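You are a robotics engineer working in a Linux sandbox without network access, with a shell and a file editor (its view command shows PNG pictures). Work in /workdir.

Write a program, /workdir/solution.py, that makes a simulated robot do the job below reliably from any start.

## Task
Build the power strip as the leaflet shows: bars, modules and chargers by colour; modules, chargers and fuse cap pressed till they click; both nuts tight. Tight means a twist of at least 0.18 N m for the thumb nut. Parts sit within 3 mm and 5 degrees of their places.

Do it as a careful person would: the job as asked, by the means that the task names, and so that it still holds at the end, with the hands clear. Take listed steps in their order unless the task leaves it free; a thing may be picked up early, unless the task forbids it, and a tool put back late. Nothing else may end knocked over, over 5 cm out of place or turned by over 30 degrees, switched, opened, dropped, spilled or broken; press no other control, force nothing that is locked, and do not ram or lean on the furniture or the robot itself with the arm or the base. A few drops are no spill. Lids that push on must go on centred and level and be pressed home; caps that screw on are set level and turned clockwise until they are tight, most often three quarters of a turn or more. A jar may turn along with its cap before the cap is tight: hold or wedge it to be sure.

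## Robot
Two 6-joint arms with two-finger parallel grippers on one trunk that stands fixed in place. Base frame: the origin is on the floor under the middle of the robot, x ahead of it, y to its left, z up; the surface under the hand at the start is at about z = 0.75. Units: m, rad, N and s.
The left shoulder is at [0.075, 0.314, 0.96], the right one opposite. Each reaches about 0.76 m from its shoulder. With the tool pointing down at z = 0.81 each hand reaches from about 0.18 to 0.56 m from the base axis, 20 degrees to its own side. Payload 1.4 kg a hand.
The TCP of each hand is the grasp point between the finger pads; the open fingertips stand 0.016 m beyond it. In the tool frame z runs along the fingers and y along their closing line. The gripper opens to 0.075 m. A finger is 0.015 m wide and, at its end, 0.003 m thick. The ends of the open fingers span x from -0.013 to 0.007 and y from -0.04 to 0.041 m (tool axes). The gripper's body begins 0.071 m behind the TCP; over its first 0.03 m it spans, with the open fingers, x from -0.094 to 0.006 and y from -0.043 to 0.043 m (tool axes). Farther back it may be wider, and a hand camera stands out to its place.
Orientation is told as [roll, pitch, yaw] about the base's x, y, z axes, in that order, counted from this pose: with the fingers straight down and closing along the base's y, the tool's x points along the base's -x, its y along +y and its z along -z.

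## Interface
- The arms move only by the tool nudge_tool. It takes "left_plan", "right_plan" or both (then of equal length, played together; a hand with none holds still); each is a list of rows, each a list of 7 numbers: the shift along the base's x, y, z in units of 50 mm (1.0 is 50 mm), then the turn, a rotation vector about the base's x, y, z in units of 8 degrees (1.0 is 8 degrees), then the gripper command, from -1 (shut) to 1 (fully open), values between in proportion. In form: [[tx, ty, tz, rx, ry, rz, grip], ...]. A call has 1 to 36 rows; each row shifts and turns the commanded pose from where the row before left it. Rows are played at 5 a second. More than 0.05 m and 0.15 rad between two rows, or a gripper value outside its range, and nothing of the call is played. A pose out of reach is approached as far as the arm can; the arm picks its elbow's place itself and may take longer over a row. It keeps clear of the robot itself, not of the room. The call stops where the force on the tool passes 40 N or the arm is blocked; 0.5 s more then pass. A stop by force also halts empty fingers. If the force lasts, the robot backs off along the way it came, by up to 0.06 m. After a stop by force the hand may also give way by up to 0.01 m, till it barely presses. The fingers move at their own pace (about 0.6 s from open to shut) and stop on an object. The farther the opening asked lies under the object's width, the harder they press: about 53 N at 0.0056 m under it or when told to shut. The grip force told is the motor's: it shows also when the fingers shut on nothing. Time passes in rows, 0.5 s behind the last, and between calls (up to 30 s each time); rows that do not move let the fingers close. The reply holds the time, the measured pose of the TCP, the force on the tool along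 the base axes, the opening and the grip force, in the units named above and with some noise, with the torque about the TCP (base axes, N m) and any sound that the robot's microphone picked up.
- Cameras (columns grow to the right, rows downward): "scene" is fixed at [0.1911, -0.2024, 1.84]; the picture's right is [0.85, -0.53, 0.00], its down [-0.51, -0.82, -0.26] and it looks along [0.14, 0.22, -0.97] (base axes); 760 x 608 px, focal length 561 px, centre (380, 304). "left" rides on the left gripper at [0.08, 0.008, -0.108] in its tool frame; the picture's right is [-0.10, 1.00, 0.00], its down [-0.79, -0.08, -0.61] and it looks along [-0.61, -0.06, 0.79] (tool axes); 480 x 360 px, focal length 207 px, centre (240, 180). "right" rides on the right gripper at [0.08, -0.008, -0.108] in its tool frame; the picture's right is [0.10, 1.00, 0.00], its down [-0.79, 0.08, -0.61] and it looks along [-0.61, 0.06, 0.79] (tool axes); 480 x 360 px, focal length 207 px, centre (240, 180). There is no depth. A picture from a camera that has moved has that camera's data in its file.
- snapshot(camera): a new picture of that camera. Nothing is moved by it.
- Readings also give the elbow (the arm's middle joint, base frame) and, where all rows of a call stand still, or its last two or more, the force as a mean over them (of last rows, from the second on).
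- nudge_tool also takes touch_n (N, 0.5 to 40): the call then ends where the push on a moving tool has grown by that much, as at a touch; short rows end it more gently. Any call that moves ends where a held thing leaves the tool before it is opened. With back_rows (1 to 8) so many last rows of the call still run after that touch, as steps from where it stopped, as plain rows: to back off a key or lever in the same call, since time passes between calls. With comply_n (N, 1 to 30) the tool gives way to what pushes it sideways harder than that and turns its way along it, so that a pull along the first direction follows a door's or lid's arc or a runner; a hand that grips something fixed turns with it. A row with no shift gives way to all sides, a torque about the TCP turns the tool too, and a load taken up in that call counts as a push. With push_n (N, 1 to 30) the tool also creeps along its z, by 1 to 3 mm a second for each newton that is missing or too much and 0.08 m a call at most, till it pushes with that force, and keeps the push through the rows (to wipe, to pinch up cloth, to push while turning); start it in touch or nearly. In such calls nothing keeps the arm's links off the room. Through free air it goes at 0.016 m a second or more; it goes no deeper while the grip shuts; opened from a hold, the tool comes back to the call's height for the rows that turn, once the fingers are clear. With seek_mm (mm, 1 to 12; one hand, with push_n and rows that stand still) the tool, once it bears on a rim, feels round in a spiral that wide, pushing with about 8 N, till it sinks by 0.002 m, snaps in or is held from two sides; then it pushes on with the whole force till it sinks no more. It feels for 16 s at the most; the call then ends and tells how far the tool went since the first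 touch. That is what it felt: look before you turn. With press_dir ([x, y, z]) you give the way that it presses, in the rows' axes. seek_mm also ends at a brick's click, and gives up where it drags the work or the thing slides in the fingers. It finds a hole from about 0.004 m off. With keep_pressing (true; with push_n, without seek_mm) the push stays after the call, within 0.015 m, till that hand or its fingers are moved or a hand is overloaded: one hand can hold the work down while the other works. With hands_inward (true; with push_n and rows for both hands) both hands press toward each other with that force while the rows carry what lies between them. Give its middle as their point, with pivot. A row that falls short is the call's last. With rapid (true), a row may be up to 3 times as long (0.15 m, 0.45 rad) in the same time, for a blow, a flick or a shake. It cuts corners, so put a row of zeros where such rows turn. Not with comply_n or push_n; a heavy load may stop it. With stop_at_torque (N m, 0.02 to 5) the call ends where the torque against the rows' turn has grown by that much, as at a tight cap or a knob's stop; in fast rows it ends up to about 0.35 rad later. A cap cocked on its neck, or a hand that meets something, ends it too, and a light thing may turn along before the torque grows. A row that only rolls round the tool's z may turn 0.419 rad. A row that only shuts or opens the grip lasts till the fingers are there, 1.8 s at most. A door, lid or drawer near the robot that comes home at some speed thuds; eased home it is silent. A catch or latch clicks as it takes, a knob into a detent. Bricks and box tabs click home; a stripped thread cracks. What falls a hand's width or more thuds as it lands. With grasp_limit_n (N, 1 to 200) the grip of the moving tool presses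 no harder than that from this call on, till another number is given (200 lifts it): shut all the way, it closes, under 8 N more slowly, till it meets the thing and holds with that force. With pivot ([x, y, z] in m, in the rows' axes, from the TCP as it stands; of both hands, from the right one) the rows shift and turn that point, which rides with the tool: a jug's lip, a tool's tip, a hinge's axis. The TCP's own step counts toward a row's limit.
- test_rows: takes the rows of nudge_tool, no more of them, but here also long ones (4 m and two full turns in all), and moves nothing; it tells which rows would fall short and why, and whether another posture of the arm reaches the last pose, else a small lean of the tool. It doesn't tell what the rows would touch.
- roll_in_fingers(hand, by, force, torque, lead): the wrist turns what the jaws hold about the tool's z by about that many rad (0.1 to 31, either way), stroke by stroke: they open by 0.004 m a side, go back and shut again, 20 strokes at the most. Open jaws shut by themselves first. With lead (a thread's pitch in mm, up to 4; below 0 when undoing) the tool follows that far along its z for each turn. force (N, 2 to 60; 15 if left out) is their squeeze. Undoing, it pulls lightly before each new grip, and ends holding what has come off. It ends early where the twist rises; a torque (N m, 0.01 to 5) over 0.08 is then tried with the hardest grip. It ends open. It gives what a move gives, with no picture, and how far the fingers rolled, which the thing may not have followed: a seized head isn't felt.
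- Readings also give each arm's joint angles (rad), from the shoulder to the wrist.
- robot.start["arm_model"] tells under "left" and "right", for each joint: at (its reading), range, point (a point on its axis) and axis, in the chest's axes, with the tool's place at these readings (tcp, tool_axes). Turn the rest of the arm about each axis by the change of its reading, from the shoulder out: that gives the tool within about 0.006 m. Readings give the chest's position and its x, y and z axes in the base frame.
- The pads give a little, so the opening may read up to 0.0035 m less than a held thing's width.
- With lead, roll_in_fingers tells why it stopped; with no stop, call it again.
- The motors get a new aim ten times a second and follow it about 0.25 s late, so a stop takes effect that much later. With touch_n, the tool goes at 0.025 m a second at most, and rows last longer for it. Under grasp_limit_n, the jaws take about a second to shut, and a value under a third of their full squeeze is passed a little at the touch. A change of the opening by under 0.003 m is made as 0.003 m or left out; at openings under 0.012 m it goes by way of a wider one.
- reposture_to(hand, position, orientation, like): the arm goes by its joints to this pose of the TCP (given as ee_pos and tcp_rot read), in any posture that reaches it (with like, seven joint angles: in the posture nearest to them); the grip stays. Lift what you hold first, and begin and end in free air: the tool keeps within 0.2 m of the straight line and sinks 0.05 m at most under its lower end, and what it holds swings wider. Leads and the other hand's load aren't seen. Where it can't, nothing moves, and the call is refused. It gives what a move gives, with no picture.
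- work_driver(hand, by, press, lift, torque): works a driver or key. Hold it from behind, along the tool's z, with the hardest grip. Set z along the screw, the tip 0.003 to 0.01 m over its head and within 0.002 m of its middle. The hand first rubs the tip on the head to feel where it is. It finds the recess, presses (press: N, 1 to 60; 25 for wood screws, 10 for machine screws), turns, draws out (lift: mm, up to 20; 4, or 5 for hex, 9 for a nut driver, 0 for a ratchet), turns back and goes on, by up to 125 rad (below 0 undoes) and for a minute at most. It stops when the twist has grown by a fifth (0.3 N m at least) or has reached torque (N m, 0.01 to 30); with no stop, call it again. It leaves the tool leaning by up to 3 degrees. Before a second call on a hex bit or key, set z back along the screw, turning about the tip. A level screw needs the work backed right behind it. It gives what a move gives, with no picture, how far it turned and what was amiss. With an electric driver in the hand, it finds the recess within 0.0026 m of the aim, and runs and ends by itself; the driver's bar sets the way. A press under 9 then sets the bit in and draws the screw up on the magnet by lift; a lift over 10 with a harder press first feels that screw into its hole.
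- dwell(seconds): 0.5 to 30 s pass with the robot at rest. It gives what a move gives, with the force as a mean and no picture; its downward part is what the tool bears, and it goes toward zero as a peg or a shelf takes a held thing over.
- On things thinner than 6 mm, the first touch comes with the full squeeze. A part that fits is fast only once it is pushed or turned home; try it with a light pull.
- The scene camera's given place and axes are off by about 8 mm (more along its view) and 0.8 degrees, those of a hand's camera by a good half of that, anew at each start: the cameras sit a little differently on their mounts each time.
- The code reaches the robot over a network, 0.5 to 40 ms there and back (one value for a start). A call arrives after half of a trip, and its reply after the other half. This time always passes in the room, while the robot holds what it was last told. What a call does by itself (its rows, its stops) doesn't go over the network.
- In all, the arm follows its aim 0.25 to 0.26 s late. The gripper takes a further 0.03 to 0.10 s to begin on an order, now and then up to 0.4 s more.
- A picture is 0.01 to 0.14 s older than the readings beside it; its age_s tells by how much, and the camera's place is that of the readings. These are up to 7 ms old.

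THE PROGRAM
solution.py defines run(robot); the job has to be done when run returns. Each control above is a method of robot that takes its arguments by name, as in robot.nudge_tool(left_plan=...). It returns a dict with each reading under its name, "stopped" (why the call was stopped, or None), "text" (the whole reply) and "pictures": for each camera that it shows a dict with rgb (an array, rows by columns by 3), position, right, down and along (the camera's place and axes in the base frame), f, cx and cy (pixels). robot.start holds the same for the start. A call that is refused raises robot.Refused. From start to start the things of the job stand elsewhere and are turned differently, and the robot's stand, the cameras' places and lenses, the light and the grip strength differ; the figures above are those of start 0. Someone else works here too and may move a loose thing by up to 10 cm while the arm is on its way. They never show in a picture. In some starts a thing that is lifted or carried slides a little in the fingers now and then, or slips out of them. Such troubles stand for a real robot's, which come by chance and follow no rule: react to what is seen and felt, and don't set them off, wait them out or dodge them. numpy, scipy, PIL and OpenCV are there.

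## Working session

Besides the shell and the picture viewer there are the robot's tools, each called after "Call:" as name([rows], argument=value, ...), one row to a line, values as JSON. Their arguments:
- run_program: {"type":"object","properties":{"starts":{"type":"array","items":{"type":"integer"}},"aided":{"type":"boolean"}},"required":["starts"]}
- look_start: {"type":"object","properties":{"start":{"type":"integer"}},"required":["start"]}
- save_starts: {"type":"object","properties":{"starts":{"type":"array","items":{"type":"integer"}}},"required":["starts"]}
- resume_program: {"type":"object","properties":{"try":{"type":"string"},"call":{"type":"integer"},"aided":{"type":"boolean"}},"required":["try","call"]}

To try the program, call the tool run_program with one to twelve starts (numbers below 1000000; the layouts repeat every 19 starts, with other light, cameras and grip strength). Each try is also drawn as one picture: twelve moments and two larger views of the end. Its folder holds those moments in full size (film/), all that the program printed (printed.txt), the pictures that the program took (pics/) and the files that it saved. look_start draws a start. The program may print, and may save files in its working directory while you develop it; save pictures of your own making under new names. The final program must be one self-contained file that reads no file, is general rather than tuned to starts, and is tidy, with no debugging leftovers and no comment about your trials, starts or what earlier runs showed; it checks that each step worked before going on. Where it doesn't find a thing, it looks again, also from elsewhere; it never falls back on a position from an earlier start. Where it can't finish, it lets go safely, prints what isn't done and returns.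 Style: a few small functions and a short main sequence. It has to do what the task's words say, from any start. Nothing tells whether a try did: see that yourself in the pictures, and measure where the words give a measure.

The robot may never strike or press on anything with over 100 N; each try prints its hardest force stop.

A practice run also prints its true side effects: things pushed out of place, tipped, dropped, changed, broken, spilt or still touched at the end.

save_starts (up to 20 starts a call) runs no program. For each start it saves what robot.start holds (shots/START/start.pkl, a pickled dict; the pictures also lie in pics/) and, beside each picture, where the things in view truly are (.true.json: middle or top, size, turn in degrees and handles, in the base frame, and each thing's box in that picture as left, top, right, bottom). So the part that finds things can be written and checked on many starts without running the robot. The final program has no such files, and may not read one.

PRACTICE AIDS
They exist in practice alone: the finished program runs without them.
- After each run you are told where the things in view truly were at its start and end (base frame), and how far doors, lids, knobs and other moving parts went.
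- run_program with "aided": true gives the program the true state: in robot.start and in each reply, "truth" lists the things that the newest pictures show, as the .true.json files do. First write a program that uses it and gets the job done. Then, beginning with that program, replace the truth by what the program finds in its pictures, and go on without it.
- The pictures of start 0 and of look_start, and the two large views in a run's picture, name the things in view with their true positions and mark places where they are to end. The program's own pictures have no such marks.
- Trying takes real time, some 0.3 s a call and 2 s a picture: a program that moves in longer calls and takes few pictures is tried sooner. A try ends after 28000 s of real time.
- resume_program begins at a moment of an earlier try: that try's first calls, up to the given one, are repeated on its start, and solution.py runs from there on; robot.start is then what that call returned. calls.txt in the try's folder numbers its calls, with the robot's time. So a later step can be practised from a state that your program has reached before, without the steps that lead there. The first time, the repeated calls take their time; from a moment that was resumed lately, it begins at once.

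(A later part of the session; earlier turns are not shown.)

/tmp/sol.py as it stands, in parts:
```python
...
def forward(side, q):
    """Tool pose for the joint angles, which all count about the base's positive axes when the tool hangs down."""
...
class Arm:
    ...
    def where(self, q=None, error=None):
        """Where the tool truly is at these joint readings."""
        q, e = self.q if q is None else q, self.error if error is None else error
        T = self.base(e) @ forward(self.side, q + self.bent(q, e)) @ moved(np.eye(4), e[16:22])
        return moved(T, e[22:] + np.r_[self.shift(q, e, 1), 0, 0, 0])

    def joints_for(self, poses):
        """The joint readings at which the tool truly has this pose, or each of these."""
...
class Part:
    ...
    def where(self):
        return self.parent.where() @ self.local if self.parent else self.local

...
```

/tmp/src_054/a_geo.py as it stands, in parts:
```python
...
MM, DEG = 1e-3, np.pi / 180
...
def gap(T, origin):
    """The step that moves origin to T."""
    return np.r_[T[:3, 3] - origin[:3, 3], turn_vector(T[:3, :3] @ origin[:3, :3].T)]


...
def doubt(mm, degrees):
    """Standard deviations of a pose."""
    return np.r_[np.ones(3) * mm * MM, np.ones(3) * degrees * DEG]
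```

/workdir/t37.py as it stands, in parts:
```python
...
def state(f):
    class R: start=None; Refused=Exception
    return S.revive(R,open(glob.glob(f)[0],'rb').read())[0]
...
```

```bash
cd /workdir && grep -n "0.5 -4.4 11.8\|-4.4" runs/054_start220/log.txt | head -3; ./st 054_start220 '^#19[0-9] ' 60 '^see|shot|route|KEEP' 170; cat src/g_motion.py src/e_arm.py
```

```text
114:see left green module 235 0.88 False [-0.7  3.7  3.4  0.4  4.  -4.4]
197:see left green bar 500 0.62 False [ 3.6 -4.4 -6.  -0.2  0.2 -0. ]
760:#171 191.8 l 3  at [468.2 -27.5 780.5] lag [ 0.4 -3.8 -3.9] F [-4.4  5.2  1.7] w 2.5
#192 202.7 l 3 at [468.9 -27. 784.8] lag [1.4 -3.1 1.1] F [-0.6 1.9 -0.3] w 2.5
 off 5.3 [-0.1 0.1 4.4 -0.4 -0.5 -0. ] [-0.8 -0.8] False [-0.6 1.9 -0.3]
#195 204.3 l 3 at [468.4 -27.2 781.9] lag [1.4 -2.6 1.7] F [0.5 -1. -1. ] w 2.5
 off 6.0 [-0. -0.3 1.5 -0.3 -0.3 -0. ] [-0.8 -0.8] False [0.5 -1. -1. ]
#198 205.8 l 3 at [468.7 -28. 781.2] lag [-1.1 -0.7 -2.7] F [1.1 -0.9 2.4] w 2.5
 off 3.1 [0.8 0.1 0.8 0.4 -0.5 -0.1] [-0.8 -0.8] False [1.1 -0.9 2.4]
#201 207.4 l 3 at [464.2 -28.1 792.2] lag [-1.5 -4.5 2.3] F [-0.4 2. -0.3] w 2.5
 off 2.7 [0.5 -4.4 11.8 0.3 0.1 -0. ] [1.7 0.4] True [-0.4 2. -0.3]
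#204 208.9 l 3 at [460.5 -28.4 791.8] lag [-1.2 -1.2 -1.4] F [-0.8 0.2 -0.3] w 2.5
 off 14.1 [0.6 -8.2 11.4 0.1 -0.2 0.2] [1.7 0.4] False [-0.8 0.2 -0.3]
#207 210.5 l 3 at [458.3 -26.4 786.4] lag [-1.3 -0.9 -0.7] F [-0.4 0.8 -0.3] w 2.5
 off 14.2 [-1.7 -10.3 6. -0.1 -0.2 0.1] [1.7 0.4] False [-0.4 0.8 -0.3]
#210 212.1 l 3 at [449.5 -17.6 794.4] lag [1.6 -2.1 8. ] F [0.6 -0.4 -2.2] w 2.5
 off 13.7 [-11.4 -18.7 13.9 -0.8 0.3 0.2] [-1.8 0.3] True [0.6 -0.4 -2.2]
#213 213.7 l 3 at [452.7 -19.7 785.4] lag [-0.9 -1. 2.8] F [1. -0.5 -0.9] w 2.5
 off 14.0 [-9.5 -15.3 4.9 -0. 0. 0.1] [-1.5 0.3] False [1. -0.5 -0.9]
#216 215.4 l 3 at [453.3 -19.9 781.6] lag [-2.3 0.2 -1.1] F [-1.6 0.5 0.1] w 2.5
 off 6.2 [-9.2 -14.7 1.2 0.2 -0.4 0. ] [-1.6 0.4] False [-1.6 0.5 0.1]
#219 217.1 l 3 at [452.5 -20.1 781.8] lag [-3.6 1.9 -2.5] F [0.1 -0.7 1.7] w 2.5
 off 5.0 [-8.9 -15.4 1.4 0.5 -1. 0. ] [-1.6 0.4] False [0.1 -0.7 1.7]
#222 218.8 l 3 at [450. -17.9 781.4] lag [-3.5 2.8 -3.5] F [-1.4 1.3 0.5] w 2.5
 off 5.4 [-11.2 -17.8 1.1 0.7 -1.4 0.2] [-1.5 0.4] False [-1.4 1.3 0.5]
#225 220.5 l 3 at [440.5 -12.6 787.1] lag [1.1 -1.4 7.2] F [-0.1 0.3 -1.6] w 2.5
 off 6.3 [-17.6 -27.2 6.8 -0.3 0.2 0. ] [0.8 -1. ] True [-0.1 0.3 -1.6]
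#228 222.2 l 3 at [444.3 -16.2 783.5] lag [-0.9 1.9 -2.4] F [-0.3 -0.3 0.1] w 2.5
 off 6.1 [-13.1 -23.5 3.2 0.5 -0.7 -0.5] [0.7 -1. ] False [-0.3 -0.3 0.1]
#231 223.9 l 3 at [442.2 -13.5 776.9] lag [0.2 1.2 1.1] F [-1.3 1.7 -0.2] w 2.5
 off 6.1 [-16.1 -25.6 -3.4 -0. -0.4 -0. ] [0.7 -1. ] False [-1.3 1.7 -0.2]
#234 226.6 l 8 at [440.2 -10.1 775.4] lag [0.1 2.1 -0.1] F [-0.8 0.8 -0.1] w 2.5
 off [-19.8 -27.5 -4.8 -0.3 -0.2 -0. ]
#235 228.2 l 5 at [440. -10.9 772.6] lag [-4.7 3.2 -11.9] F [2.3 -3.2 4. ] w 2.5
#236 229.3 l 3 at [440. -10.5 773.9] lag [-2.5 -0.1 -0.4] F [5.6 -3.4 0.3] w 2.5
PRESSED False 5 [-19.5 -27.5 -7.5 0.6 -1. -0.1]
TROUBLE brown bar: it has missed its clips
#240 233.7 r 15 at [258.9 -478.6 948.5] lag [-3.1 -0.2 1. ] F [1.1 -1. -0.5] w 20.0
#241 236.6 l 11 at [434.9 -5.3 820.9] lag [1.5 1.8 1.4] F [-1.9 1.6 -0.7] w 2.5
#242 240.4 r 16 at [489.4 -255.8 890. ] lag [0.2 1.4 -1.3] F [-2.8 -0.5 -0.6] w 20.0
#247 242.4 l 3 at [443. -14. 806.3] lag [0.7 1.8 -0.6] F [-0.8 1. -1. ] w 2.5
 off 41.9 [-16. -24.6 25.8 0.2 -0.4 -0.1] [0. -0.] False [-0.8 1. -1. ]
#250 244.1 l 3 at [443.8 -12.6 799.1] lag [-0.7 1.3 -0.1] F [-0.7 0.9 -0.2] w 2.5
 off 27.2 [-17.1 -23.8 19.2 0.2 -0.2 0. ] [0. -0.] False [-0.7 0.9 -0.2]
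#253 245.8 l 3 at [442.2 -11.1 791.2] lag [0.4 -0.8 1.3] F [-0.5 1. -1.5] w 2.5
 off 20.0 [-18.7 -25.4 11.4 -0.2 0.2 0. ] [0. -0.] False [-0.5 1. -1.5]
#256 247.7 l 3 at [442.6 -11.2 777.6] lag [1.9 -1.3 6.9] F [2.2 -2.5 -1.7] w 2.5
 off 11.2 [-18.7 -25.1 -2.4 -0.5 0.5 0.1] [0. -0.] False [2.2 -2.5 -1.7]
#259 250.4 l 8 at [446.3 -14.1 773.4] lag [-0.6 0.9 1.1] F [-0.3 -0.1 -0.3] w 2.5
 off [-15.4 -21.5 -6.5 -0.1 -0.2 -0.1]
#260 251.9 l 5 at [447.3 -15.3 772.5] lag [-4.9 3.3 -15. ] F [0.6 -1.5 6.1] w 2.5
#261 253.1 l 3 at [446.8 -14.5 777.4] lag [-0.3 -0.1 -4.9] F [0. 0.6 -0.2] w 2.5
PRESSED False 5 [-12.8 -19.9 -2.1 0.3 -0.2 -0.1]
TROUBLE brown bar: it has missed its clips
#265 257.6 r 15 at [259.1 -480.2 948.3] lag [-2.7 0.2 1.3] F [0.5 -0.2 -0.4] w 20.0
#266 259.8 l 8 at [450.9 -17.4 827.9] lag [0.7 -0.5 -0.7] F [-0.4 0.7 -0.2] w 2.5
#267 263.7 r 16 at [489.8 -251.7 891.3] lag [0.4 2.5 -2.4] F [-3. -0.3 -0.5] w 20.0
#272 265.8 l 3 at [444.1 -8.3 808.9] lag [0.1 -0.8 2.6] F [1.4 -0.2 -1.5] w 2.5
 off 61.5 [-19.8 -23.5 28.7 -0.3 0.2 0.5] [0. -0.] False [1.4 -0.2 -1.5]
#275 267.4 l 3 at [447.6 -13. 802.3] lag [-2. -1.2 -0.1] F [0.6 1.6 -0.6] w 2.5
 off 30.1 [-14.9 -20.1 21.7 0.2 -0.1 -0.1] [0. -0.] False [0.6 1.6 -0.6]
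#278 269.0 l 3 at [444.6 -11.1 789.2] lag [2.1 -1.1 8.3] F [0.7 0.5 -1.1] w 2.5
 off 23.6 [-17. -23.2 8.8 -0.8 0.6 -0. ] [0. -0.] False [0.7 0.5 -1.1]
# ---------------------------------------------------------------- moving

# The upward force (N) beyond which a hand surely bears on something.
BEARING = 5


class Trouble(Exception):
    """A step did not work."""


def lerp(start, end, stride, swing=6 * DEG):
    """Poses along the straight way, without its start."""
    step = gap(end, start)
    count = int(max(1, np.ceil(size(step[:3]) / stride), np.ceil(size(step[3:]) / swing)))
    return [moved(start, step * (k + 1) / count) for k in range(count)]


class Rig:
    """The robot together with what is known of its surroundings."""

    def __init__(self, robot):
        self.robot, self.world = robot, World(robot.start)
        self.arms, self.chassis, self.blank = self.world.arms, self.world.add("chassis"), self.world.saved()
        self.heard, self.kit, self.spots = "", [], []

    def other(self, arm):
        return self.arms[arm.side > 0]

    def send(self, arm, steps, **options):
        grip = float(np.clip(2 * arm.opening / OPEN - 1, -1, 1))
        rows = [[*map(float, (step / doubt(50, 8)).round(5)), grip] for step in steps]
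        try:
            reply = self.robot.nudge_tool(**{arm.name + "_plan": rows}, **options)
        except self.robot.Refused as refusal:
            arm.aim = arm.felt_aim()
            raise Trouble(f"a move was refused: {refusal}")
        self.world.read(reply)
        self.heard += reply["text"]
        return reply

    def play(self, arm, aims, rest=1, **options):
        """Sends the arm's aim through these poses, then rests for some rows. Gives why it stopped early, if it did."""
        steps = [gap(b, a) for a, b in zip([arm.aim] + aims, aims)] + [np.zeros(6)] * rest
        arm.aim = ([arm.aim] + aims)[-1]
        for first in range(0, len(steps), 36):
            reply = self.send(arm, steps[first:first + 36], **options)
            if reply["stopped"] or "out of reach" in reply["text"]:
                self.send(arm, [np.zeros(6)] * 2)
                arm.aim, arm.trim = arm.felt_aim(), np.zeros(6)
                break
        played(arm, steps, options, reply)  #D
        other = self.other(arm)
        if "meet the other arm" in reply["text"] and not other.held:
            self.line(other, moved(other.where(), Y * other.side * 0.03))
        return reply["stopped"]

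    def follow(self, arm, joints, rest=1, press=0.0, twist=0.0, learn=0.5, **stop):
        """Moves through these joint angles, aiming ahead by what friction takes, a downward push (N) and a clockwise twist (N m).

        Tells whether it was stopped, which is only to be expected while it pushes."""
        aims, way, strain = [arm.aim], 0, arm.strain(np.r_[-press * Z, -twist * Z])
        for before, q in zip([arm.q, *joints], joints):
            way = np.clip(way + (q - before) / (0.5 * FRICTION), -1, 1)
            aims += lerp(aims[-1], moved(forward(arm.side, q + way * FRICTION + strain), arm.trim), 0.012 if press else 0.049, 0.149)
        stopped = self.play(arm, aims[1:], rest, **stop)
        if stopped and press <= 0:
            raise Trouble("the arm was stopped")
        if arm.force[2] < BEARING:
            arm.trim = np.clip(arm.trim + learn * gap(forward(arm.side, joints[-1]), arm.reading), -doubt(20, 5), doubt(20, 5))
        return bool(stopped)

    def line(self, arm, T, stride=0.012, **options):
        self.follow(arm, arm.joints_for(lerp(arm.where(), T, stride)), **options)

    def ease(self, arm):
        """Takes back the push of a hand that bears on something, and tells whether it did."""
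        bears = arm.force[2] > BEARING
        if bears:
            self.follow(arm, [arm.q], learn=0)
        return bears

    def reach(self, arm, T, tolerance=0.8 * MM):
        """Moves straight to a pose, and corrects what is left."""
        for allowed in tolerance * np.array([1, 1, 1, 1.3, 1.7, 2.5]):
            if size(gap(T, arm.where()) * [1, 1, 0.5, 0.05, 0.05, 0.05]) < allowed:
                return
            self.line(arm, T)
            note("  miss", gap(arm.where(), T))  #D
            if self.ease(arm) and size(gap(T, arm.where())[:3]) > tolerance:
                break
        raise Trouble("the hand cannot get there")

    def swing(self, arm, T, rest=1):
        """Moves by the joints."""
        goal = arm.joints_for(T)
        count = int(np.abs((goal - arm.q) * [2, 2, 2, 1.3, 1.3, 1]).max() / 0.12) + 1
        self.follow(arm, np.linspace(arm.q, goal, count + 1)[1:], rest)

    def grip(self, arm, opening, squeeze=200):
        arm.opening = opening
        self.play(arm, [], 2, grasp_limit_n=squeeze)

    def view(self, arm):
        picture = self.robot.snapshot(camera=arm.name)["pictures"][arm.name]
        shot(self, arm, picture)  #D
        return View(picture, arm, self.world.postures())


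# ---------------------------------------------------------------- arms

DOWN = pose(axes=np.diag([-1.0, 1.0, -1.0]))
UPPER_ARM, FOREARM, ELBOW_BEND, WRIST = 0.264, np.hypot(0.245, 0.06), np.arctan2(0.06, 0.245), 0.074
WRIST_TO_TOOL = np.array([0.044, 0, 0.1663])
JOINT_LOW, JOINT_HIGH = np.array([[-2.0, -1.0, 0.45, -1.535, -1.535, -2.059], [2.0, 2.059, 2.75, 1.535, 1.535, 2.059]])
FRICTION, STIFFNESS = np.array([0.13, 0.35, 0.3, 0.25, 0.25, 0.27]) * DEG, np.array([80, 80, 80, 10, 10, 10])
OPEN = 0.075


def forward(side, q):
    """Tool pose for the joint angles, which all count about the base's positive axes when the tool hangs down."""
    elbow, pitch = q[1] + q[2] - ELBOW_BEND, q[1] + q[2] + q[3] - np.pi
    out = 0.02 + UPPER_ARM * np.sin(q[1]) + FOREARM * np.sin(elbow) - WRIST * np.sin(pitch)
    up = UPPER_ARM * np.cos(q[1]) + FOREARM * np.cos(elbow) - WRIST * np.cos(pitch)
    axes = turn(Z * q[0]) @ turn(Y * pitch) @ turn(X * q[4]) @ turn(Z * q[5]) @ DOWN[:3, :3]
    return pose(axes @ WRIST_TO_TOOL + [0.06 + out * np.cos(q[0]), 0.3 * side + out * np.sin(q[0]), 0.96 + up], axes)


def backward(side, T):
    """Joint angles for one or many tool poses; beyond its reach the arm comes out stretched."""
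    wrist = T[..., :3, 3] - T[..., :3, :3] @ WRIST_TO_TOOL - [0.06, 0.3 * side, 0.96]
    heading = np.arctan2(wrist[..., 1], wrist[..., 0])
    cos, sin, axes = np.cos(heading)[..., None], np.sin(heading)[..., None], T[..., :3, :3] @ DOWN[:3, :3]
    ahead, left = cos * axes[..., 0, :] + sin * axes[..., 1, :], cos * axes[..., 1, :] - sin * axes[..., 0, :]
    pitch = np.arctan2(ahead[..., 2], axes[..., 2, 2])
    out, up = size(wrist[..., :2]) - 0.02 + WRIST * np.sin(pitch), wrist[..., 2] + WRIST * np.cos(pitch)
    bend = np.arccos(np.clip((out ** 2 + up ** 2 - UPPER_ARM ** 2 - FOREARM ** 2) / (2 * UPPER_ARM * FOREARM), -1, 0.996))
    shoulder = np.arctan2(out, up) - np.arctan2(FOREARM * np.sin(bend), UPPER_ARM + FOREARM * np.cos(bend))
    return np.stack([heading, shoulder, bend + ELBOW_BEND, pitch - shoulder - bend - ELBOW_BEND + np.pi,
                     np.arcsin(np.clip(-left[..., 2], -1, 1)), np.arctan2(left[..., 0], left[..., 1])], -1)


def joint_room(q):
    return np.minimum(q - JOINT_LOW, JOINT_HIGH - q).min(-1)


def hand_pose(place, yaw=0.0, pitch=0.0, roll=0.0):
    """Fingers down, then pitched so that they point away from the camera's side, then turned; in degrees."""
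    return pose(place) @ turned(Z, yaw) @ turned(X, roll) @ turned(Y, -pitch) @ DOWN


class Arm:
    """An arm's readings, and its estimated errors: of its base, joint zeros, sag, play and tool, and a passing rest."""
    ERRORS = np.r_[doubt((3, 5, 6), 0.6), np.array([0.6, 0.8, 0.8, 3.5, 1.5, 1.8, 0.5, 0.5, 0.5, 0.05]) * DEG,
                   doubt((0.7, 0.7, 2), 0.3), doubt(0.9, 0.2)]

    def __init__(self, name, start):
        self.name, self.side = name, 1 if name == "left" else -1
        self.error, self.play, self.q, self.slot = np.zeros(len(self.ERRORS)), 0.0, np.zeros(6), None
        self.read(start)
        picture = start["pictures"][name]
        axes = Rotation.from_matrix(np.c_[picture["right"], picture["down"], picture["along"]]).as_matrix()
        self.mount = inv(self.reading) @ pose(picture["position"], axes)
        self.aim, self.trim, self.opening, self.held, self.held_width = self.reading, np.zeros(6), OPEN, None, 0.0

    def read(self, reply):
        axes = Rotation.from_euler("xyz", reply[self.name + "_tcp_rot"]).as_matrix()
        self.reading = pose(reply[self.name + "_ee_pos"], axes) @ DOWN
        q = backward(self.side, self.reading)
        self.play, self.q = np.clip(self.play + (q[0] - self.q[0]) / (0.15 * DEG), -1, 1), q
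        self.width = reply[self.name + "_gripper_width"]
        self.force = np.array(reply.get(self.name + "_mean force", reply[self.name + "_ft_force"]))
        self.torque = np.array(reply[self.name + "_ft_torque"])

    def bent(self, q, e):
        """How far the joints truly stand from their readings."""
        q1, q2, q3, q4 = np.moveaxis(q[..., 1:5], -1, 0)
        return e[6:12] + np.stack(np.broadcast_arrays(-(0.12 * DEG + e[15]) * self.play, DEG + e[12] * (np.sin(q1) - 0.7), 0,
                                                      (0.7 * DEG + e[13]) * np.sin(q1 + q2 + q3), -(0.9 * DEG + e[14]) * np.sin(q4), 0), -1)

    def base(self, e):
        foot = pose([0.06, 0.3 * self.side, 0.92])
        return moved(foot, np.r_[0, 0, 0, e[3:6] - Y * 1.2 * DEG]) @ inv(foot)

    def shift(self, q, e, sense):
        """The shift that offsets most of the wrist's error; it fades as the elbow straightens."""
        full = e[:3] + X * 0.21 * e[9]
        out = full[0] * np.cos(q[..., 0]) + full[1] * np.sin(q[..., 0])
        most = 0.017 * (q[..., 2] - ELBOW_BEND - sense * np.sign(out) * 4 * DEG)
        return full * np.clip(most / (np.abs(out) + 1e-9), 0, 1)[..., None]

    def where(self, q=None, error=None):
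        """Where the tool truly is at these joint readings."""
        q, e = self.q if q is None else q, self.error if error is None else error
        T = self.base(e) @ forward(self.side, q + self.bent(q, e)) @ moved(np.eye(4), e[16:22])
        return moved(T, e[22:] + np.r_[self.shift(q, e, 1), 0, 0, 0])

    def joints_for(self, poses):
        """The joint readings at which the tool truly has this pose, or each of these."""
        e, poses = self.error, np.array(poses)
        poses[..., :3, 3] -= e[22:25]
        poses[..., :3, :3] = turn(-e[25:]) @ poses[..., :3, :3]
        poses = inv(self.base(e)) @ poses @ inv(moved(np.eye(4), e[16:22]))
        poses[..., :3, 3] -= self.shift(backward(self.side, poses), e, -1)
        q = backward(self.side, poses)
        return q - self.bent(q - self.bent(q, e), e)

    def strain(self, wrench):
        """How far the soft joints must be aimed ahead for the tool to exert this force and torque."""
        return np.array([gap(forward(self.side, self.q + 1e-5 * e), forward(self.side, self.q)) for e in np.eye(6)]) / 1e-5 @ wrench / STIFFNESS

    def felt_aim(self):
        """Where the motors aim, to judge by their upright effort; the rest is mostly friction."""
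        return forward(self.side, self.q - self.strain(np.r_[self.force * Z, self.torque * Z]))

    def slopes(self, count):
        slopes, here = np.zeros((6, count)), self.where()
        nudged = np.array([self.where(error=self.error + 1e-5 * e) for e in np.eye(len(self.error))])
        spins = nudged[:, :3, :3] @ here[:3, :3].T
        slopes[:, self.slot] = np.c_[nudged[:, :3, 3] - here[:3, 3], spins[:, [2, 0, 1], [1, 2, 0]]].T / 1e-5
        return slopes

    def absorb(self, step):
        self.error = self.error + step

    def hand(self):
        """The gripper's shapes in the tool's frame."""
        return [(PALM, np.eye(4))] + [(FINGERS[side], pose(Y * side * self.width / 2)) for side in ENDS]


def finger_edges(view, width, mount):
    counts = (size(np.diff(FINGER_OUTLINE, axis=0)) / MM).astype(int) + 2
    pairs = list(zip(FINGER_OUTLINE, FINGER_OUTLINE[1:], counts))
    points = np.vstack([a + (b - a) * (np.arange(n)[:, None] + 0.5) / n for a, b, n in pairs]) + Y * width / 2
    tangents = np.vstack([np.tile(b - a, (n, 1)) for a, b, n in pairs])
    points, tangents = np.vstack([points, points * [1, -1, 1]]), np.vstack([-tangents, tangents * [1, -1, 1]])
    across = unit(np.cross(apply(inv(mount), points), tangents @ mount[:3, :3])[:, :2])
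    return Edges(view, points, across, np.tile([0.5, 0, 0], (len(points), 1)))


def fit_mount(shots, told):
    """The camera's true place on the hand, from pictures of the fingers at several openings, and how well it fits."""
    spread = doubt(6, 0.5)
    draws = np.random.default_rng(2).normal(size=(4000, 6)) * doubt(6, 0.01)
    poses = np.linalg.inv(many_moved(told, draws))
    mount = inv(poses[np.argmax(sum(finger_edges(view, width, told).scores(poses, 3.0) for view, width in shots))])
    for reach in (6, 5, 4, 3, 2, 2, 1.5, 1.5):
        found = [finger_edges(view, width, mount).offsets(inv(mount), reach) for view, width in shots]
        offset, weight, slope = map(np.concatenate, zip(*found))
        slope = -slope @ both(mount[:3, :3].T) @ carried(mount, np.eye(4))
        weight = 3 * weight / (1 + (3 * offset / reach) ** 2)
        mount = moved(mount, np.linalg.solve(slope.T @ (slope * weight[:, None]) + np.diag(spread ** -2),
                                             slope.T @ (weight * offset) + gap(told, mount) / spread ** 2))
    return mount, np.mean((weight > 0) & (np.abs(offset) < 0.8))
```

```bash
cd /workdir && export OMP_NUM_THREADS=1 && ls runs/054_start220 | head -30; cat t37.py lib.py | head -80; cat src/dbg.py
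```

```text
calls.txt
film
film.png
log.txt
pics
printed.txt
shots.pkl
solution.py
state_238_trouble.pkl
state_242_over_brown_bar.pkl
state_263_trouble.pkl
state_267_over_brown_bar.pkl
state_352_trouble.pkl
state_356_over_brown_bar.pkl
state_377_trouble.pkl
state_381_over_brown_bar.pkl
state_405_trouble.pkl
state_409_over_brown_bar.pkl
state_430_trouble.pkl
state_434_over_brown_bar.pkl
state_458_trouble.pkl
state_462_over_brown_bar.pkl
state_483_trouble.pkl
state_48_stock.pkl
state_62_over_brown_bar.pkl
from lib import *
import sys,glob
S=sol(); globals().update({k:v for k,v in S.__dict__.items() if not k.startswith('__')})
np.set_printoptions(precision=3,suppress=True)
def state(f):
    class R: start=None; Refused=Exception
    return S.revive(R,open(glob.glob(f)[0],'rb').read())[0]
if __name__=='__main__':
  rig=state('runs/034_start81/state_224_trouble.pkl'); w=rig.world
  part=[p for p in w.parts if p.name=='deck'][0]
  print(part.where(), rig.chassis.where())
  G=Grasps(part); h=part.where()@G.taken; g=rig.chassis.where()@seats(part)[0]@G.held
  R=Relief(w,[part])
  for a in w.arms:
    c0=reach_costs(a,h,.015); c1=reach_costs(a,g,.045)
    print(a.name,np.isfinite(c0).sum(),np.isfinite(c1).sum(),np.isfinite(c0+c1).sum(), a.error[6:12]/DEG, a.error[:3]*1e3)
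    for i in np.flatnonzero(np.isfinite(c0))[::12]:
        print(i,G.widths[i],c0[i],c1[i],crowd_costs(R,h[[i]],G.widths[[i]]),crowd_costs(R,g[[i]],G.widths[[i]]),(a.joints_for(h[i])/DEG).round(),(a.joints_for(g[i])/DEG).round())
import pickle, json, numpy as np, cv2
def load(s): return pickle.load(open(f'/workdir/shots/{s}/start.pkl','rb'))
def truth(s):
    T={}
    for c in ('scene','left','right'):
        for t in json.load(open(f'/workdir/shots/{s}/pics/000_{c}.true.json'))['things']:
            T[(t['name'],tuple(t['centre']))]=t
    return list(T.values())
def proj(p,P):
    d=np.asarray(P,float)-p['position']
    z=d@p['along']
    return np.stack([p['cx']+p['f']*(d@p['right'])/z,p['cy']+p['f']*(d@p['down'])/z],-1)
def ortho(p,x0,x1,y0,y1,z,res):
    xs=np.arange(x1,x0,-res); ys=np.arange(y1,y0,-res)
    Y,X=np.meshgrid(ys,xs)
    uv=proj(p,np.stack([X,Y,np.full_like(X,z)],-1)).astype(np.float32)
    return cv2.remap(p['rgb'],uv[...,0]-.5,uv[...,1]-.5,cv2.INTER_CUBIC)
def save(n,im): cv2.imwrite('/workdir/v/'+n,np.ascontiguousarray(im[...,::-1]) if im.ndim==3 else im)
def readpic(path):
    p=json.load(open(path.replace('.png','.json')))
    p={k:(np.array(v) if isinstance(v,list) else v) for k,v in p.items()}
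    p['rgb']=cv2.imread(path)[...,::-1].copy()
    return p
def montage(ims,cols):
    h=max(i.shape[0] for i in ims); w=max(i.shape[1] for i in ims)
    rows=(len(ims)+cols-1)//cols
    M=np.zeros((rows*h,cols*w,3),np.uint8)
    for k,i in enumerate(ims):
        M[k//cols*h:k//cols*h+i.shape[0],k%cols*w:k%cols*w+i.shape[1]]=i
    return M
def shots(run):
    out=[]
    with open(f'/workdir/runs/{run}/shots.pkl','rb') as f:
        while True:
            try: d=pickle.load(f)
            except EOFError: break
            d['pic']['rgb']=cv2.imdecode(d['pic']['rgb'],1); out.append(d)
    return out
def sol(main='exp/e5.py'):
    import subprocess,sys,importlib
    subprocess.run(f'python3 /workdir/build.py {main} /tmp/sol.py',shell=True); sys.path.insert(0,'/tmp')
    return importlib.import_module('sol')
def world_of(S,d,run):
    """rebuild the world as it was when the shot was taken"""
    w=S.World(load(int(run.split('start')[1].split('_')[0])%19))
    w.parts=[S.Part(p['name']) for p in d['parts']]
    for a,s in zip(w.arms,d['arms']):
        a.__dict__.update(s); a.held=None if s['held'] is None else w.parts[s['held']]
    for p,s in zip(w.parts,d['parts']):
        p.local,p.slot,p.parent=s['local'],s['slot'],None if s['parent'] is None else (w.arms+w.parts)[s['parent']]
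    w.cov=d['cov']; arm=w.arms[d['arm']=='right']
    return w,arm,S.View(d['pic'],arm,w.postures())
def plot(rows,name='a.png',W=1500,H=150):
    ims=[]
    for label,ys in rows:
        ys=np.atleast_2d(np.array(ys,float)); im=np.full((H,W,3),255,np.uint8); lo,hi=np.nanmin(ys),np.nanmax(ys)
        for y,c in zip(ys,[(255,0,0),(0,150,0),(0,0,255),(0,0,0)]):
            P=np.int32(np.c_[np.linspace(5,W-5,len(y)),H-5-(y-lo)/(hi-lo+1e-12)*(H-10)]); cv2.polylines(im,[P],False,c,1,cv2.LINE_AA)
            for p in P: cv2.circle(im,tuple(p),2,c,-1)
        cv2.putText(im,'%s  %.2f..%.2f'%(label,lo,hi),(5,14),0,.5,(0,0,0)); im[-1]=0; ims.append(im)
    save(name,np.vstack(ims))
def light(run):
import pickle, copy
_LOG = []
_TW = []
_SHOTS = []
np.set_printoptions(precision=1, suppress=True, linewidth=200)
def note(*a):
    if not _LOG: _LOG.append(open('log.txt', 'w'))
    a = [(x / doubt(1, 1)) if isinstance(x, np.ndarray) and x.shape == (6,) else round(float(x), 4) if isinstance(x, (float, np.floating)) else x for x in a]
    print(*a, file=_LOG[0], flush=True)
_CALLS = [0]
_TRUTH = {}
class Spy:
    def __init__(s, r): s.r = r; s.start = r.start; s.Refused = r.Refused
    def __getattr__(s, n):
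        def f(**k):
            _CALLS[0] += 1
            r = getattr(s.r, n)(**k)
            if 'truth' in r: _TRUTH['t'] = r['truth']
            return r
        return f
def played(arm, rows, options, reply):
    extra = [l for l in reply['text'].split('\n') if not l.startswith(('left_', 'right_', 'chest', 'clock', 'left joints', 'right joints'))]
    note('#%d' % _CALLS[0], reply['clock'], arm.name[0], len(rows), options or '', 'at', arm.where()[:3, 3] * 1e3, 'lag', gap(arm.aim, arm.reading)[:3] * 1e3, 'F', arm.force, 'w', arm.width * 1e3, *(['felt', gap(arm.felt_aim(), arm.aim)] if size(gap(arm.felt_aim(), arm.aim)[:3]) > 0.009 else []), *extra)
def shot(rig, arm, picture):
    w = rig.world
    _SHOTS.append(dict(call=_CALLS[0], arm=arm.name, pic={**picture, 'rgb': cv2.imencode('.png', picture['rgb'])[1]}, truth=_TRUTH.get('t'), cov=w.cov.astype(np.float64),
        arms=[{k: copy.copy(v) if k != 'held' else (w.parts.index(v) if v else None) for k, v in a.__dict__.items()} for a in w.arms],
        parts=[dict(name=p.name, local=p.local.copy(), slot=p.slot, parent=None if p.parent is None else (w.arms + w.parts).index(p.parent)) for p in w.parts]))
    note('#%d' % _CALLS[0], 'shot', len(_SHOTS) - 1, arm.name)
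    with open('shots.pkl', 'ab') as f: pickle.dump(_SHOTS[-1], f)
    _SHOTS[-1] = None


import io, base64
class _P(pickle.Pickler):
    def persistent_id(s, o):
        if isinstance(o, type) and globals().get(o.__name__) is o and o.__module__ == World.__module__: return ('g', o.__name__)
        if o is SHADED_BAR: return ('g', 'SHADED_BAR')
        if o is FALLEN_FUSE: return ('g', 'FALLEN_FUSE')
        if isinstance(o, Shape): return ('s', [k for k, v in SHAPES.items() if v is o][0])
        if isinstance(o, Spy): return ('r', 0)
def keep(name, *state):
    with open('state_%d_%s.pkl' % (_CALLS[0], name.replace(' ', '_')), 'wb') as f: _P(f).dump((_CALLS[0], state))
    import resource; note('KEEP', _CALLS[0], name, 'RSS', resource.getrusage(resource.RUSAGE_SELF).ru_maxrss // 1024, 'cpu', round(time.process_time()))
def revive(robot, data):
    class U(pickle.Unpickler):
        def persistent_load(s, p): return globals()[p[1]] if p[0] == 'g' else SHAPES[p[1]] if p[0] == 's' else robot
    _CALLS[0], state = U(io.BytesIO(data)).load()
    return state
_NM = {'strip chassis': 'chassis', 'module deck': 'deck', 'fuse module': 'black module', 'lamp module': 'grey module', 'usb module': 'green module', 'cartridge fuse': 'fuse'}
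def _nm(n): return _NM.get(n, n.replace(' bus', '').replace(' socket', '').replace(' test', ''))
def told(part):
    c = apply(part.where(), (part.shape.low + part.shape.high) / 2)
    m = sorted([t for t in _TRUTH.get('t') or [] if _nm(t['name']) == part.name], key=lambda t: size(c - t['centre']))
    note('  TRUE', part.name, 'est', c * 1e3, round(heading(part.where()[:3, 0]), 1), 'true', {k: v for k, v in m[0].items() if k not in ('name', 'box')} if m else None)

_DROP = {}
def inject(rig, arm, part, T):
    rng = _DROP.get('rng')
    if not rng or part.kind not in _DROP['kinds'] or part.failed or rng.random() > _DROP['p']: return
    park(rig, rig.other(arm)); joints = route(rig.world, arm, T)
    k = int(rng.integers(5, 10))
    aims = [arm.aim]
    for q in joints[:k + 2]: aims += lerp(aims[-1], moved(forward(arm.side, q), arm.trim), 0.049, 0.149)
    steps = [gap(b, a) for a, b in zip(aims, aims[1:])]
    if len(steps) > 30: rig.send(arm, steps[:-30][:36]); steps = steps[-30:]
    rows = [[*map(float, s / doubt(50, 8)), -1.0 if i < len(steps) - 3 else float(min(2 * (arm.held_width + 0.006) / OPEN - 1, 1))] for i, s in enumerate(steps)]
    rig.world.read(rig.robot.nudge_tool(**{arm.name + '_plan': rows})); arm.aim = aims[-1]
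    rig.grip(arm, 0)
    note('DROP', part.name, k, len(joints), part.where()[:3, 3] * 1e3, 'on chassis', (inv(rig.chassis.where()) @ part.where())[:3, 3] * 1e3, arm.width)
    rig.robot.snapshot(camera='scene'); told(part); rig.view(arm); told(part)
    raise Trouble('dropped')
```

```bash
cd /workdir && export OMP_NUM_THREADS=1 && cat > t80.py <<'E'
from t37 import *
for f in ('62_over','238_tr','483_tr'):
    rig=state('runs/054_start220/state_%s*'%f); a=rig.arms[0]; p=a.held
    print(f, 'err', a.error[:3]*1e3, a.error[3:16]/DEG, a.error[16:19]*1e3, a.error[22:25]*1e3)
    print(' roundtrip', (a.joints_for(a.where())-a.q)/DEG, 'trim', a.trim/doubt(1,1), 'q', a.q/DEG)
    print(' aim-reading', gap(a.aim,a.reading)/doubt(1,1), ' fk', gap(forward(a.side,a.q),a.reading)/doubt(1,1))
    for n,T in (('local',p.local),('ch',rig.chassis.where()),('aim',a.aim),('seat',p.seat),('mount',a.mount)): print('  ',n,np.abs(T[:3,:3]@T[:3,:3].T-np.eye(3)).max())
E
python3 t80.py; sed -n 1,106p src/a_geo.py
```

```text
62_over err [-1.344 -2.683  3.551] [ 0.052  0.297 -0.376 -0.377  0.111 -0.188 -1.394  2.311 -2.147  0.12   0.032  0.079 -0.005] [-0.128  0.359  0.898] [ 0.045 -0.001  0.014]
 roundtrip [ 0.001  0.02  -0.061  0.042  0.    -0.001] trim [ 0.243 -1.419  1.195 -0.118 -0.134 -0.091] q [-34.681  55.792  58.007  51.869 -21.049 -46.037]
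 aim-reading [-2.564 -3.109 -1.957 -0.125  0.365 -0.147]  fk [-0.  0.  0.  0. -0. -0.]
   local 4.440892098500626e-16
   ch 1.1102230246251565e-15
   aim 3.774758283725532e-15
   seat 0.0
   mount 3.3306690738754696e-16
238_tr err [-0.34  -2.299  0.841] [-0.008  0.113 -0.411 -0.407  0.066 -0.007 -1.461  2.3   -2.113  0.218  0.037  0.114 -0.006] [-0.357  0.258 -0.427] [-0.375 -0.318 -1.885]
 roundtrip [-0.001  0.026 -0.077  0.051  0.001  0.001] trim [-1.774  0.578  2.486 -0.313 -0.314  0.016] q [-41.015  73.553  34.424  73.388  -3.635 -42.267]
 aim-reading [-2.465 -0.084 -0.355  0.08   0.262 -0.115]  fk [ 0.  0.  0. -0. -0. -0.]
   local 2.3314683517128287e-15
   ch 3.6637359812630166e-15
   aim 3.774758283725532e-15
   seat 0.0
   mount 3.3306690738754696e-16
483_tr err [ 2.756  0.441 -0.441] [-0.205 -0.601 -0.56  -0.571  0.404  0.294 -1.796  2.232 -2.013  0.182  0.783 -0.026 -0.002] [-0.725  0.057  0.929] [ 0.868 -1.345 -0.629]
 roundtrip [-0.007 -0.068  0.116 -0.048  0.     0.007] trim [-0.827 -0.411  1.655  0.34   0.139 -0.009] q [-41.161  81.125  18.887  83.048  -1.541 -42.728]
 aim-reading [-1.833 -0.454 -3.447  0.347  0.384 -0.009]  fk [-0.358  0.313 -0.053  0.     0.     0.   ]
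   local 5.10702591327572e-15
   ch 4.440892098500626e-15
   aim 4.218847493575595e-15
   seat 0.0
   mount 3.3306690738754696e-16
import time  #D
from contextlib import contextmanager, suppress
from functools import lru_cache
from itertools import product, repeat

import cv2
import numpy as np
from scipy import fft
from scipy.spatial import ConvexHull
from scipy.spatial.transform import Rotation

MM, DEG = 1e-3, np.pi / 180
TABLE = 0.75
X, Y, Z = np.eye(3)


# ---------------------------------------------------------------- poses

def turn(vector):
    return cv2.Rodrigues(np.array(vector, float))[0]


def turn_vector(matrix):
    return Rotation.from_matrix(matrix).as_rotvec()


def pose(place=(0, 0, 0), axes=np.eye(3)):
    T = np.eye(4)
    T[:3, :3], T[:3, 3] = axes, place
    return T


def turned(axis, degrees):
    return pose(axes=turn(axis * degrees * DEG))


def shifted(x=0.0, y=0.0, z=0.0):
    """A shift given in millimetres."""
    return pose(np.array([x, y, z]) * MM)


def inv(T):
    return pose(-T[:3, :3].T @ T[:3, 3], T[:3, :3].T)


def apply(T, points):
    return points @ T[:3, :3].T + T[:3, 3]


def apply_each(poses, points):
    return points @ poses[:, :3, :3].transpose(0, 2, 1) + poses[:, None, :3, 3]


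def moved(T, step):
    """T shifted by step[:3] and turned about its own origin by step[3:], along the parent's axes."""
    return pose(T[:3, 3] + step[:3], turn(step[3:]) @ T[:3, :3] if len(step) > 3 else T[:3, :3])


def many_moved(T, steps):
    poses = np.tile(T, (len(steps), 1, 1))
    poses[:, :3, 3] += steps[:, :3]
    poses[:, :3, :3] = Rotation.from_rotvec(steps[:, 3:]).as_matrix() @ T[:3, :3]
    return poses


def gap(T, origin):
    """The step that moves origin to T."""
    return np.r_[T[:3, 3] - origin[:3, 3], turn_vector(T[:3, :3] @ origin[:3, :3].T)]


def size(v):
    return np.linalg.norm(v, axis=-1)


def unit(v):
    return v / np.maximum(size(v), 1e-12)[..., None]


def heading(v):
    return np.arctan2(v[1], v[0]) / DEG


def tilt(T):
    return np.arccos(np.clip(T[..., 2, 2], -1, 1)) / DEG


def cross_matrix(v):
    return np.array([[0, -v[2], v[1]], [v[2], 0, -v[0]], [-v[1], v[0], 0]])


def carried(origin, place):
    """How a step of a frame at origin moves a frame at place that rides on it."""
    matrix = np.eye(6)
    matrix[:3, 3:] = cross_matrix(origin[:3, 3] - place[:3, 3])
    return matrix


def both(axes):
    return np.kron(np.eye(2), axes)


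def doubt(mm, degrees):
    """Standard deviations of a pose."""
    return np.r_[np.ones(3) * mm * MM, np.ones(3) * degrees * DEG]
```

```bash
cd /workdir && export OMP_NUM_THREADS=1 && ./st 054_start226 'install brown' 60 'route|KEEP|^#[0-9]* [0-9]' 150 | grep -v "blue bar\|green bar"; grep "brown bar" runs/054_start226/log.txt | head -12; python3 sh.py 054_start226 21 24 25 34 -s 1.6 -k 2
```

```text
===== install brown bar
way brown bar 3.2866 [(0, 2393, 3)] 4 2
#50 shot 22 left
see left brown bar 227 0.92 False [-0.9 0.4 -0.1 -0.2 -0.1 0.1]
 miss [-1.1 0.6 1.5 -0. -0.1 0.1]
#52 shot 23 left
see left brown bar 226 0.99 False [-0.5 0.1 -0. -0.1 0.1 -0.1]
 miss [-1.5 0.2 -0.3 0.1 0.1 -0. ]
#54 shot 24 left
see left brown bar 234 0.96 False [-0.3 -1.2 0.6 0.1 0. -0. ]
 TRUE brown bar est [496. 115.2 760.7] 93.1 true None
#58 shot 25 left
see left brown bar 146 0.95 False [-0.2 -0.1 0.1 -0.2 0. 0.1]
see left chassis 500 0.84 False [-1.3 0.4 0.4 -0. -0. 0. ]
 TRUE brown bar est [493.8 116.3 785.1] 93.1 true None
in hand [0.3 -0.1 -1.9 -0.1 -0.2 0.1] 0.0025
#61 shot 26 right
see right chassis 500 0.84 False [-0.6 0.2 0.7 -0.2 0. 0. ]
see right brown bar 277 0.92 False [0.3 0.3 -0.4 0.9 0.1 -0.1]
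#62 shot 27 left
see left brown bar 141 0.91 False [0. 0. 0. 0. 0. 0.]
see left chassis 500 1.0 False [0.3 0.9 0.1 -0.1 0.1 0. ]
#63 shot 28 left
see left brown bar 67 0.8 False [-0. 0. 0.1 -0.1 0.1 0.1]
see left chassis 500 1.0 False [0. 0.2 0.2 -0. -0. -0. ]
#64 shot 29 right
see right chassis 500 0.83 False [0.1 -0. 0.1 -0.1 0. 0. ]
see right brown bar 65 0.77 False [0. -0.2 0.1 -0.2 -0.1 -0.1]
 off 42.6 [-0. -0.8 26.2 -0.3 0.5 0. ] [0. -0.] False [-0.5 -0.1 -0.6]
#66 shot 30 left
see left brown bar 67 0.85 False [0. 0. 0. 0. 0. 0.]
see left chassis 500 0.99 False [-0.1 0.3 0.2 0. -0.1 -0. ]
#67 shot 31 right
see right chassis 500 0.79 False [0.1 -0. -0. -0.1 0. -0. ]
see right brown bar 65 0.91 False [-0. -0.3 0.1 -0. -0.4 -0.4]
 off 26.1 [0.9 0.5 21. 0.4 -0.6 0.1] [0. -0.] False [0. 1.5 -0.6]
#69 shot 32 left
see left brown bar 66 0.81 False [0. 0. 0. 0. 0. 0.]
see left chassis 500 0.94 False [-0.4 -0.2 0.2 -0. -0. -0.1]
#70 shot 33 right
see right chassis 500 0.79 False [0. 0. 0. -0. 0. 0.]
see right brown bar 65 0.91 False [-0. -0.2 0. -0.1 0.1 0.1]
 off 22.2 [3.6 0.9 20.4 0.2 -0.8 -0.2] [0. -0.] False [1.5 -1.1 -1.4]
#72 shot 34 left
see left brown bar 66 0.83 False [0. 0. 0. 0. 0. 0.]
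see left chassis 500 0.92 False [0.2 0.3 0.3 -0. -0.1 -0.1]
#73 shot 35 right
see right chassis 500 0.82 False [0.1 0.1 -0.1 -0. 0. 0. ]
see right brown bar 65 0.89 False [-0. -0.1 0. -0. -0.1 -0.1]
 off 22.6 [3.1 0.8 20.2 0.4 -0.8 -0.1] [0. -0.] False [0.8 -0.1 2. ]
#75 shot 36 left
see left brown bar 66 0.84 False [0. 0. 0. 0. 0. 0.]
discover brown bar [0.87, 0.52, 0.47, 0.46, 0.41]
discover brown bar [0.36, 0.17, 0.11, 0.1, 0.1]
see left brown bar 500 0.86 False [-1.3  0.3 -0.4  0.2  0.6  0.3]
see left brown bar 500 0.61 False [ 2.1  1.9  0.3 -0.4 -0.2 -0.2]
see right brown bar 500 0.88 False [ 0.3 -1.1 -0.7  0.1  0.1 -0.1]
see left brown bar 500 0.71 False [-0.2 -0.3 -0.6 -0.1 -0.2 -0.1]
guess brown bar [497.5 115.  760.5] [0. 0. 1.] 0.7668
see left brown bar 500 0.35 False [0. 0. 0. 0. 0. 0.]
see left brown bar 500 0.59 False [-8.1  7.7  7.9 -0.2 -0.5 -0.5]
see right brown bar 500 0.21 False [0. 0. 0. 0. 0. 0.]
see left brown bar 500 0.21 False [0. 0. 0. 0. 0. 0.]
guess brown bar [497.5 115.  751.6] [0. 1. 0.] 0.3404
```

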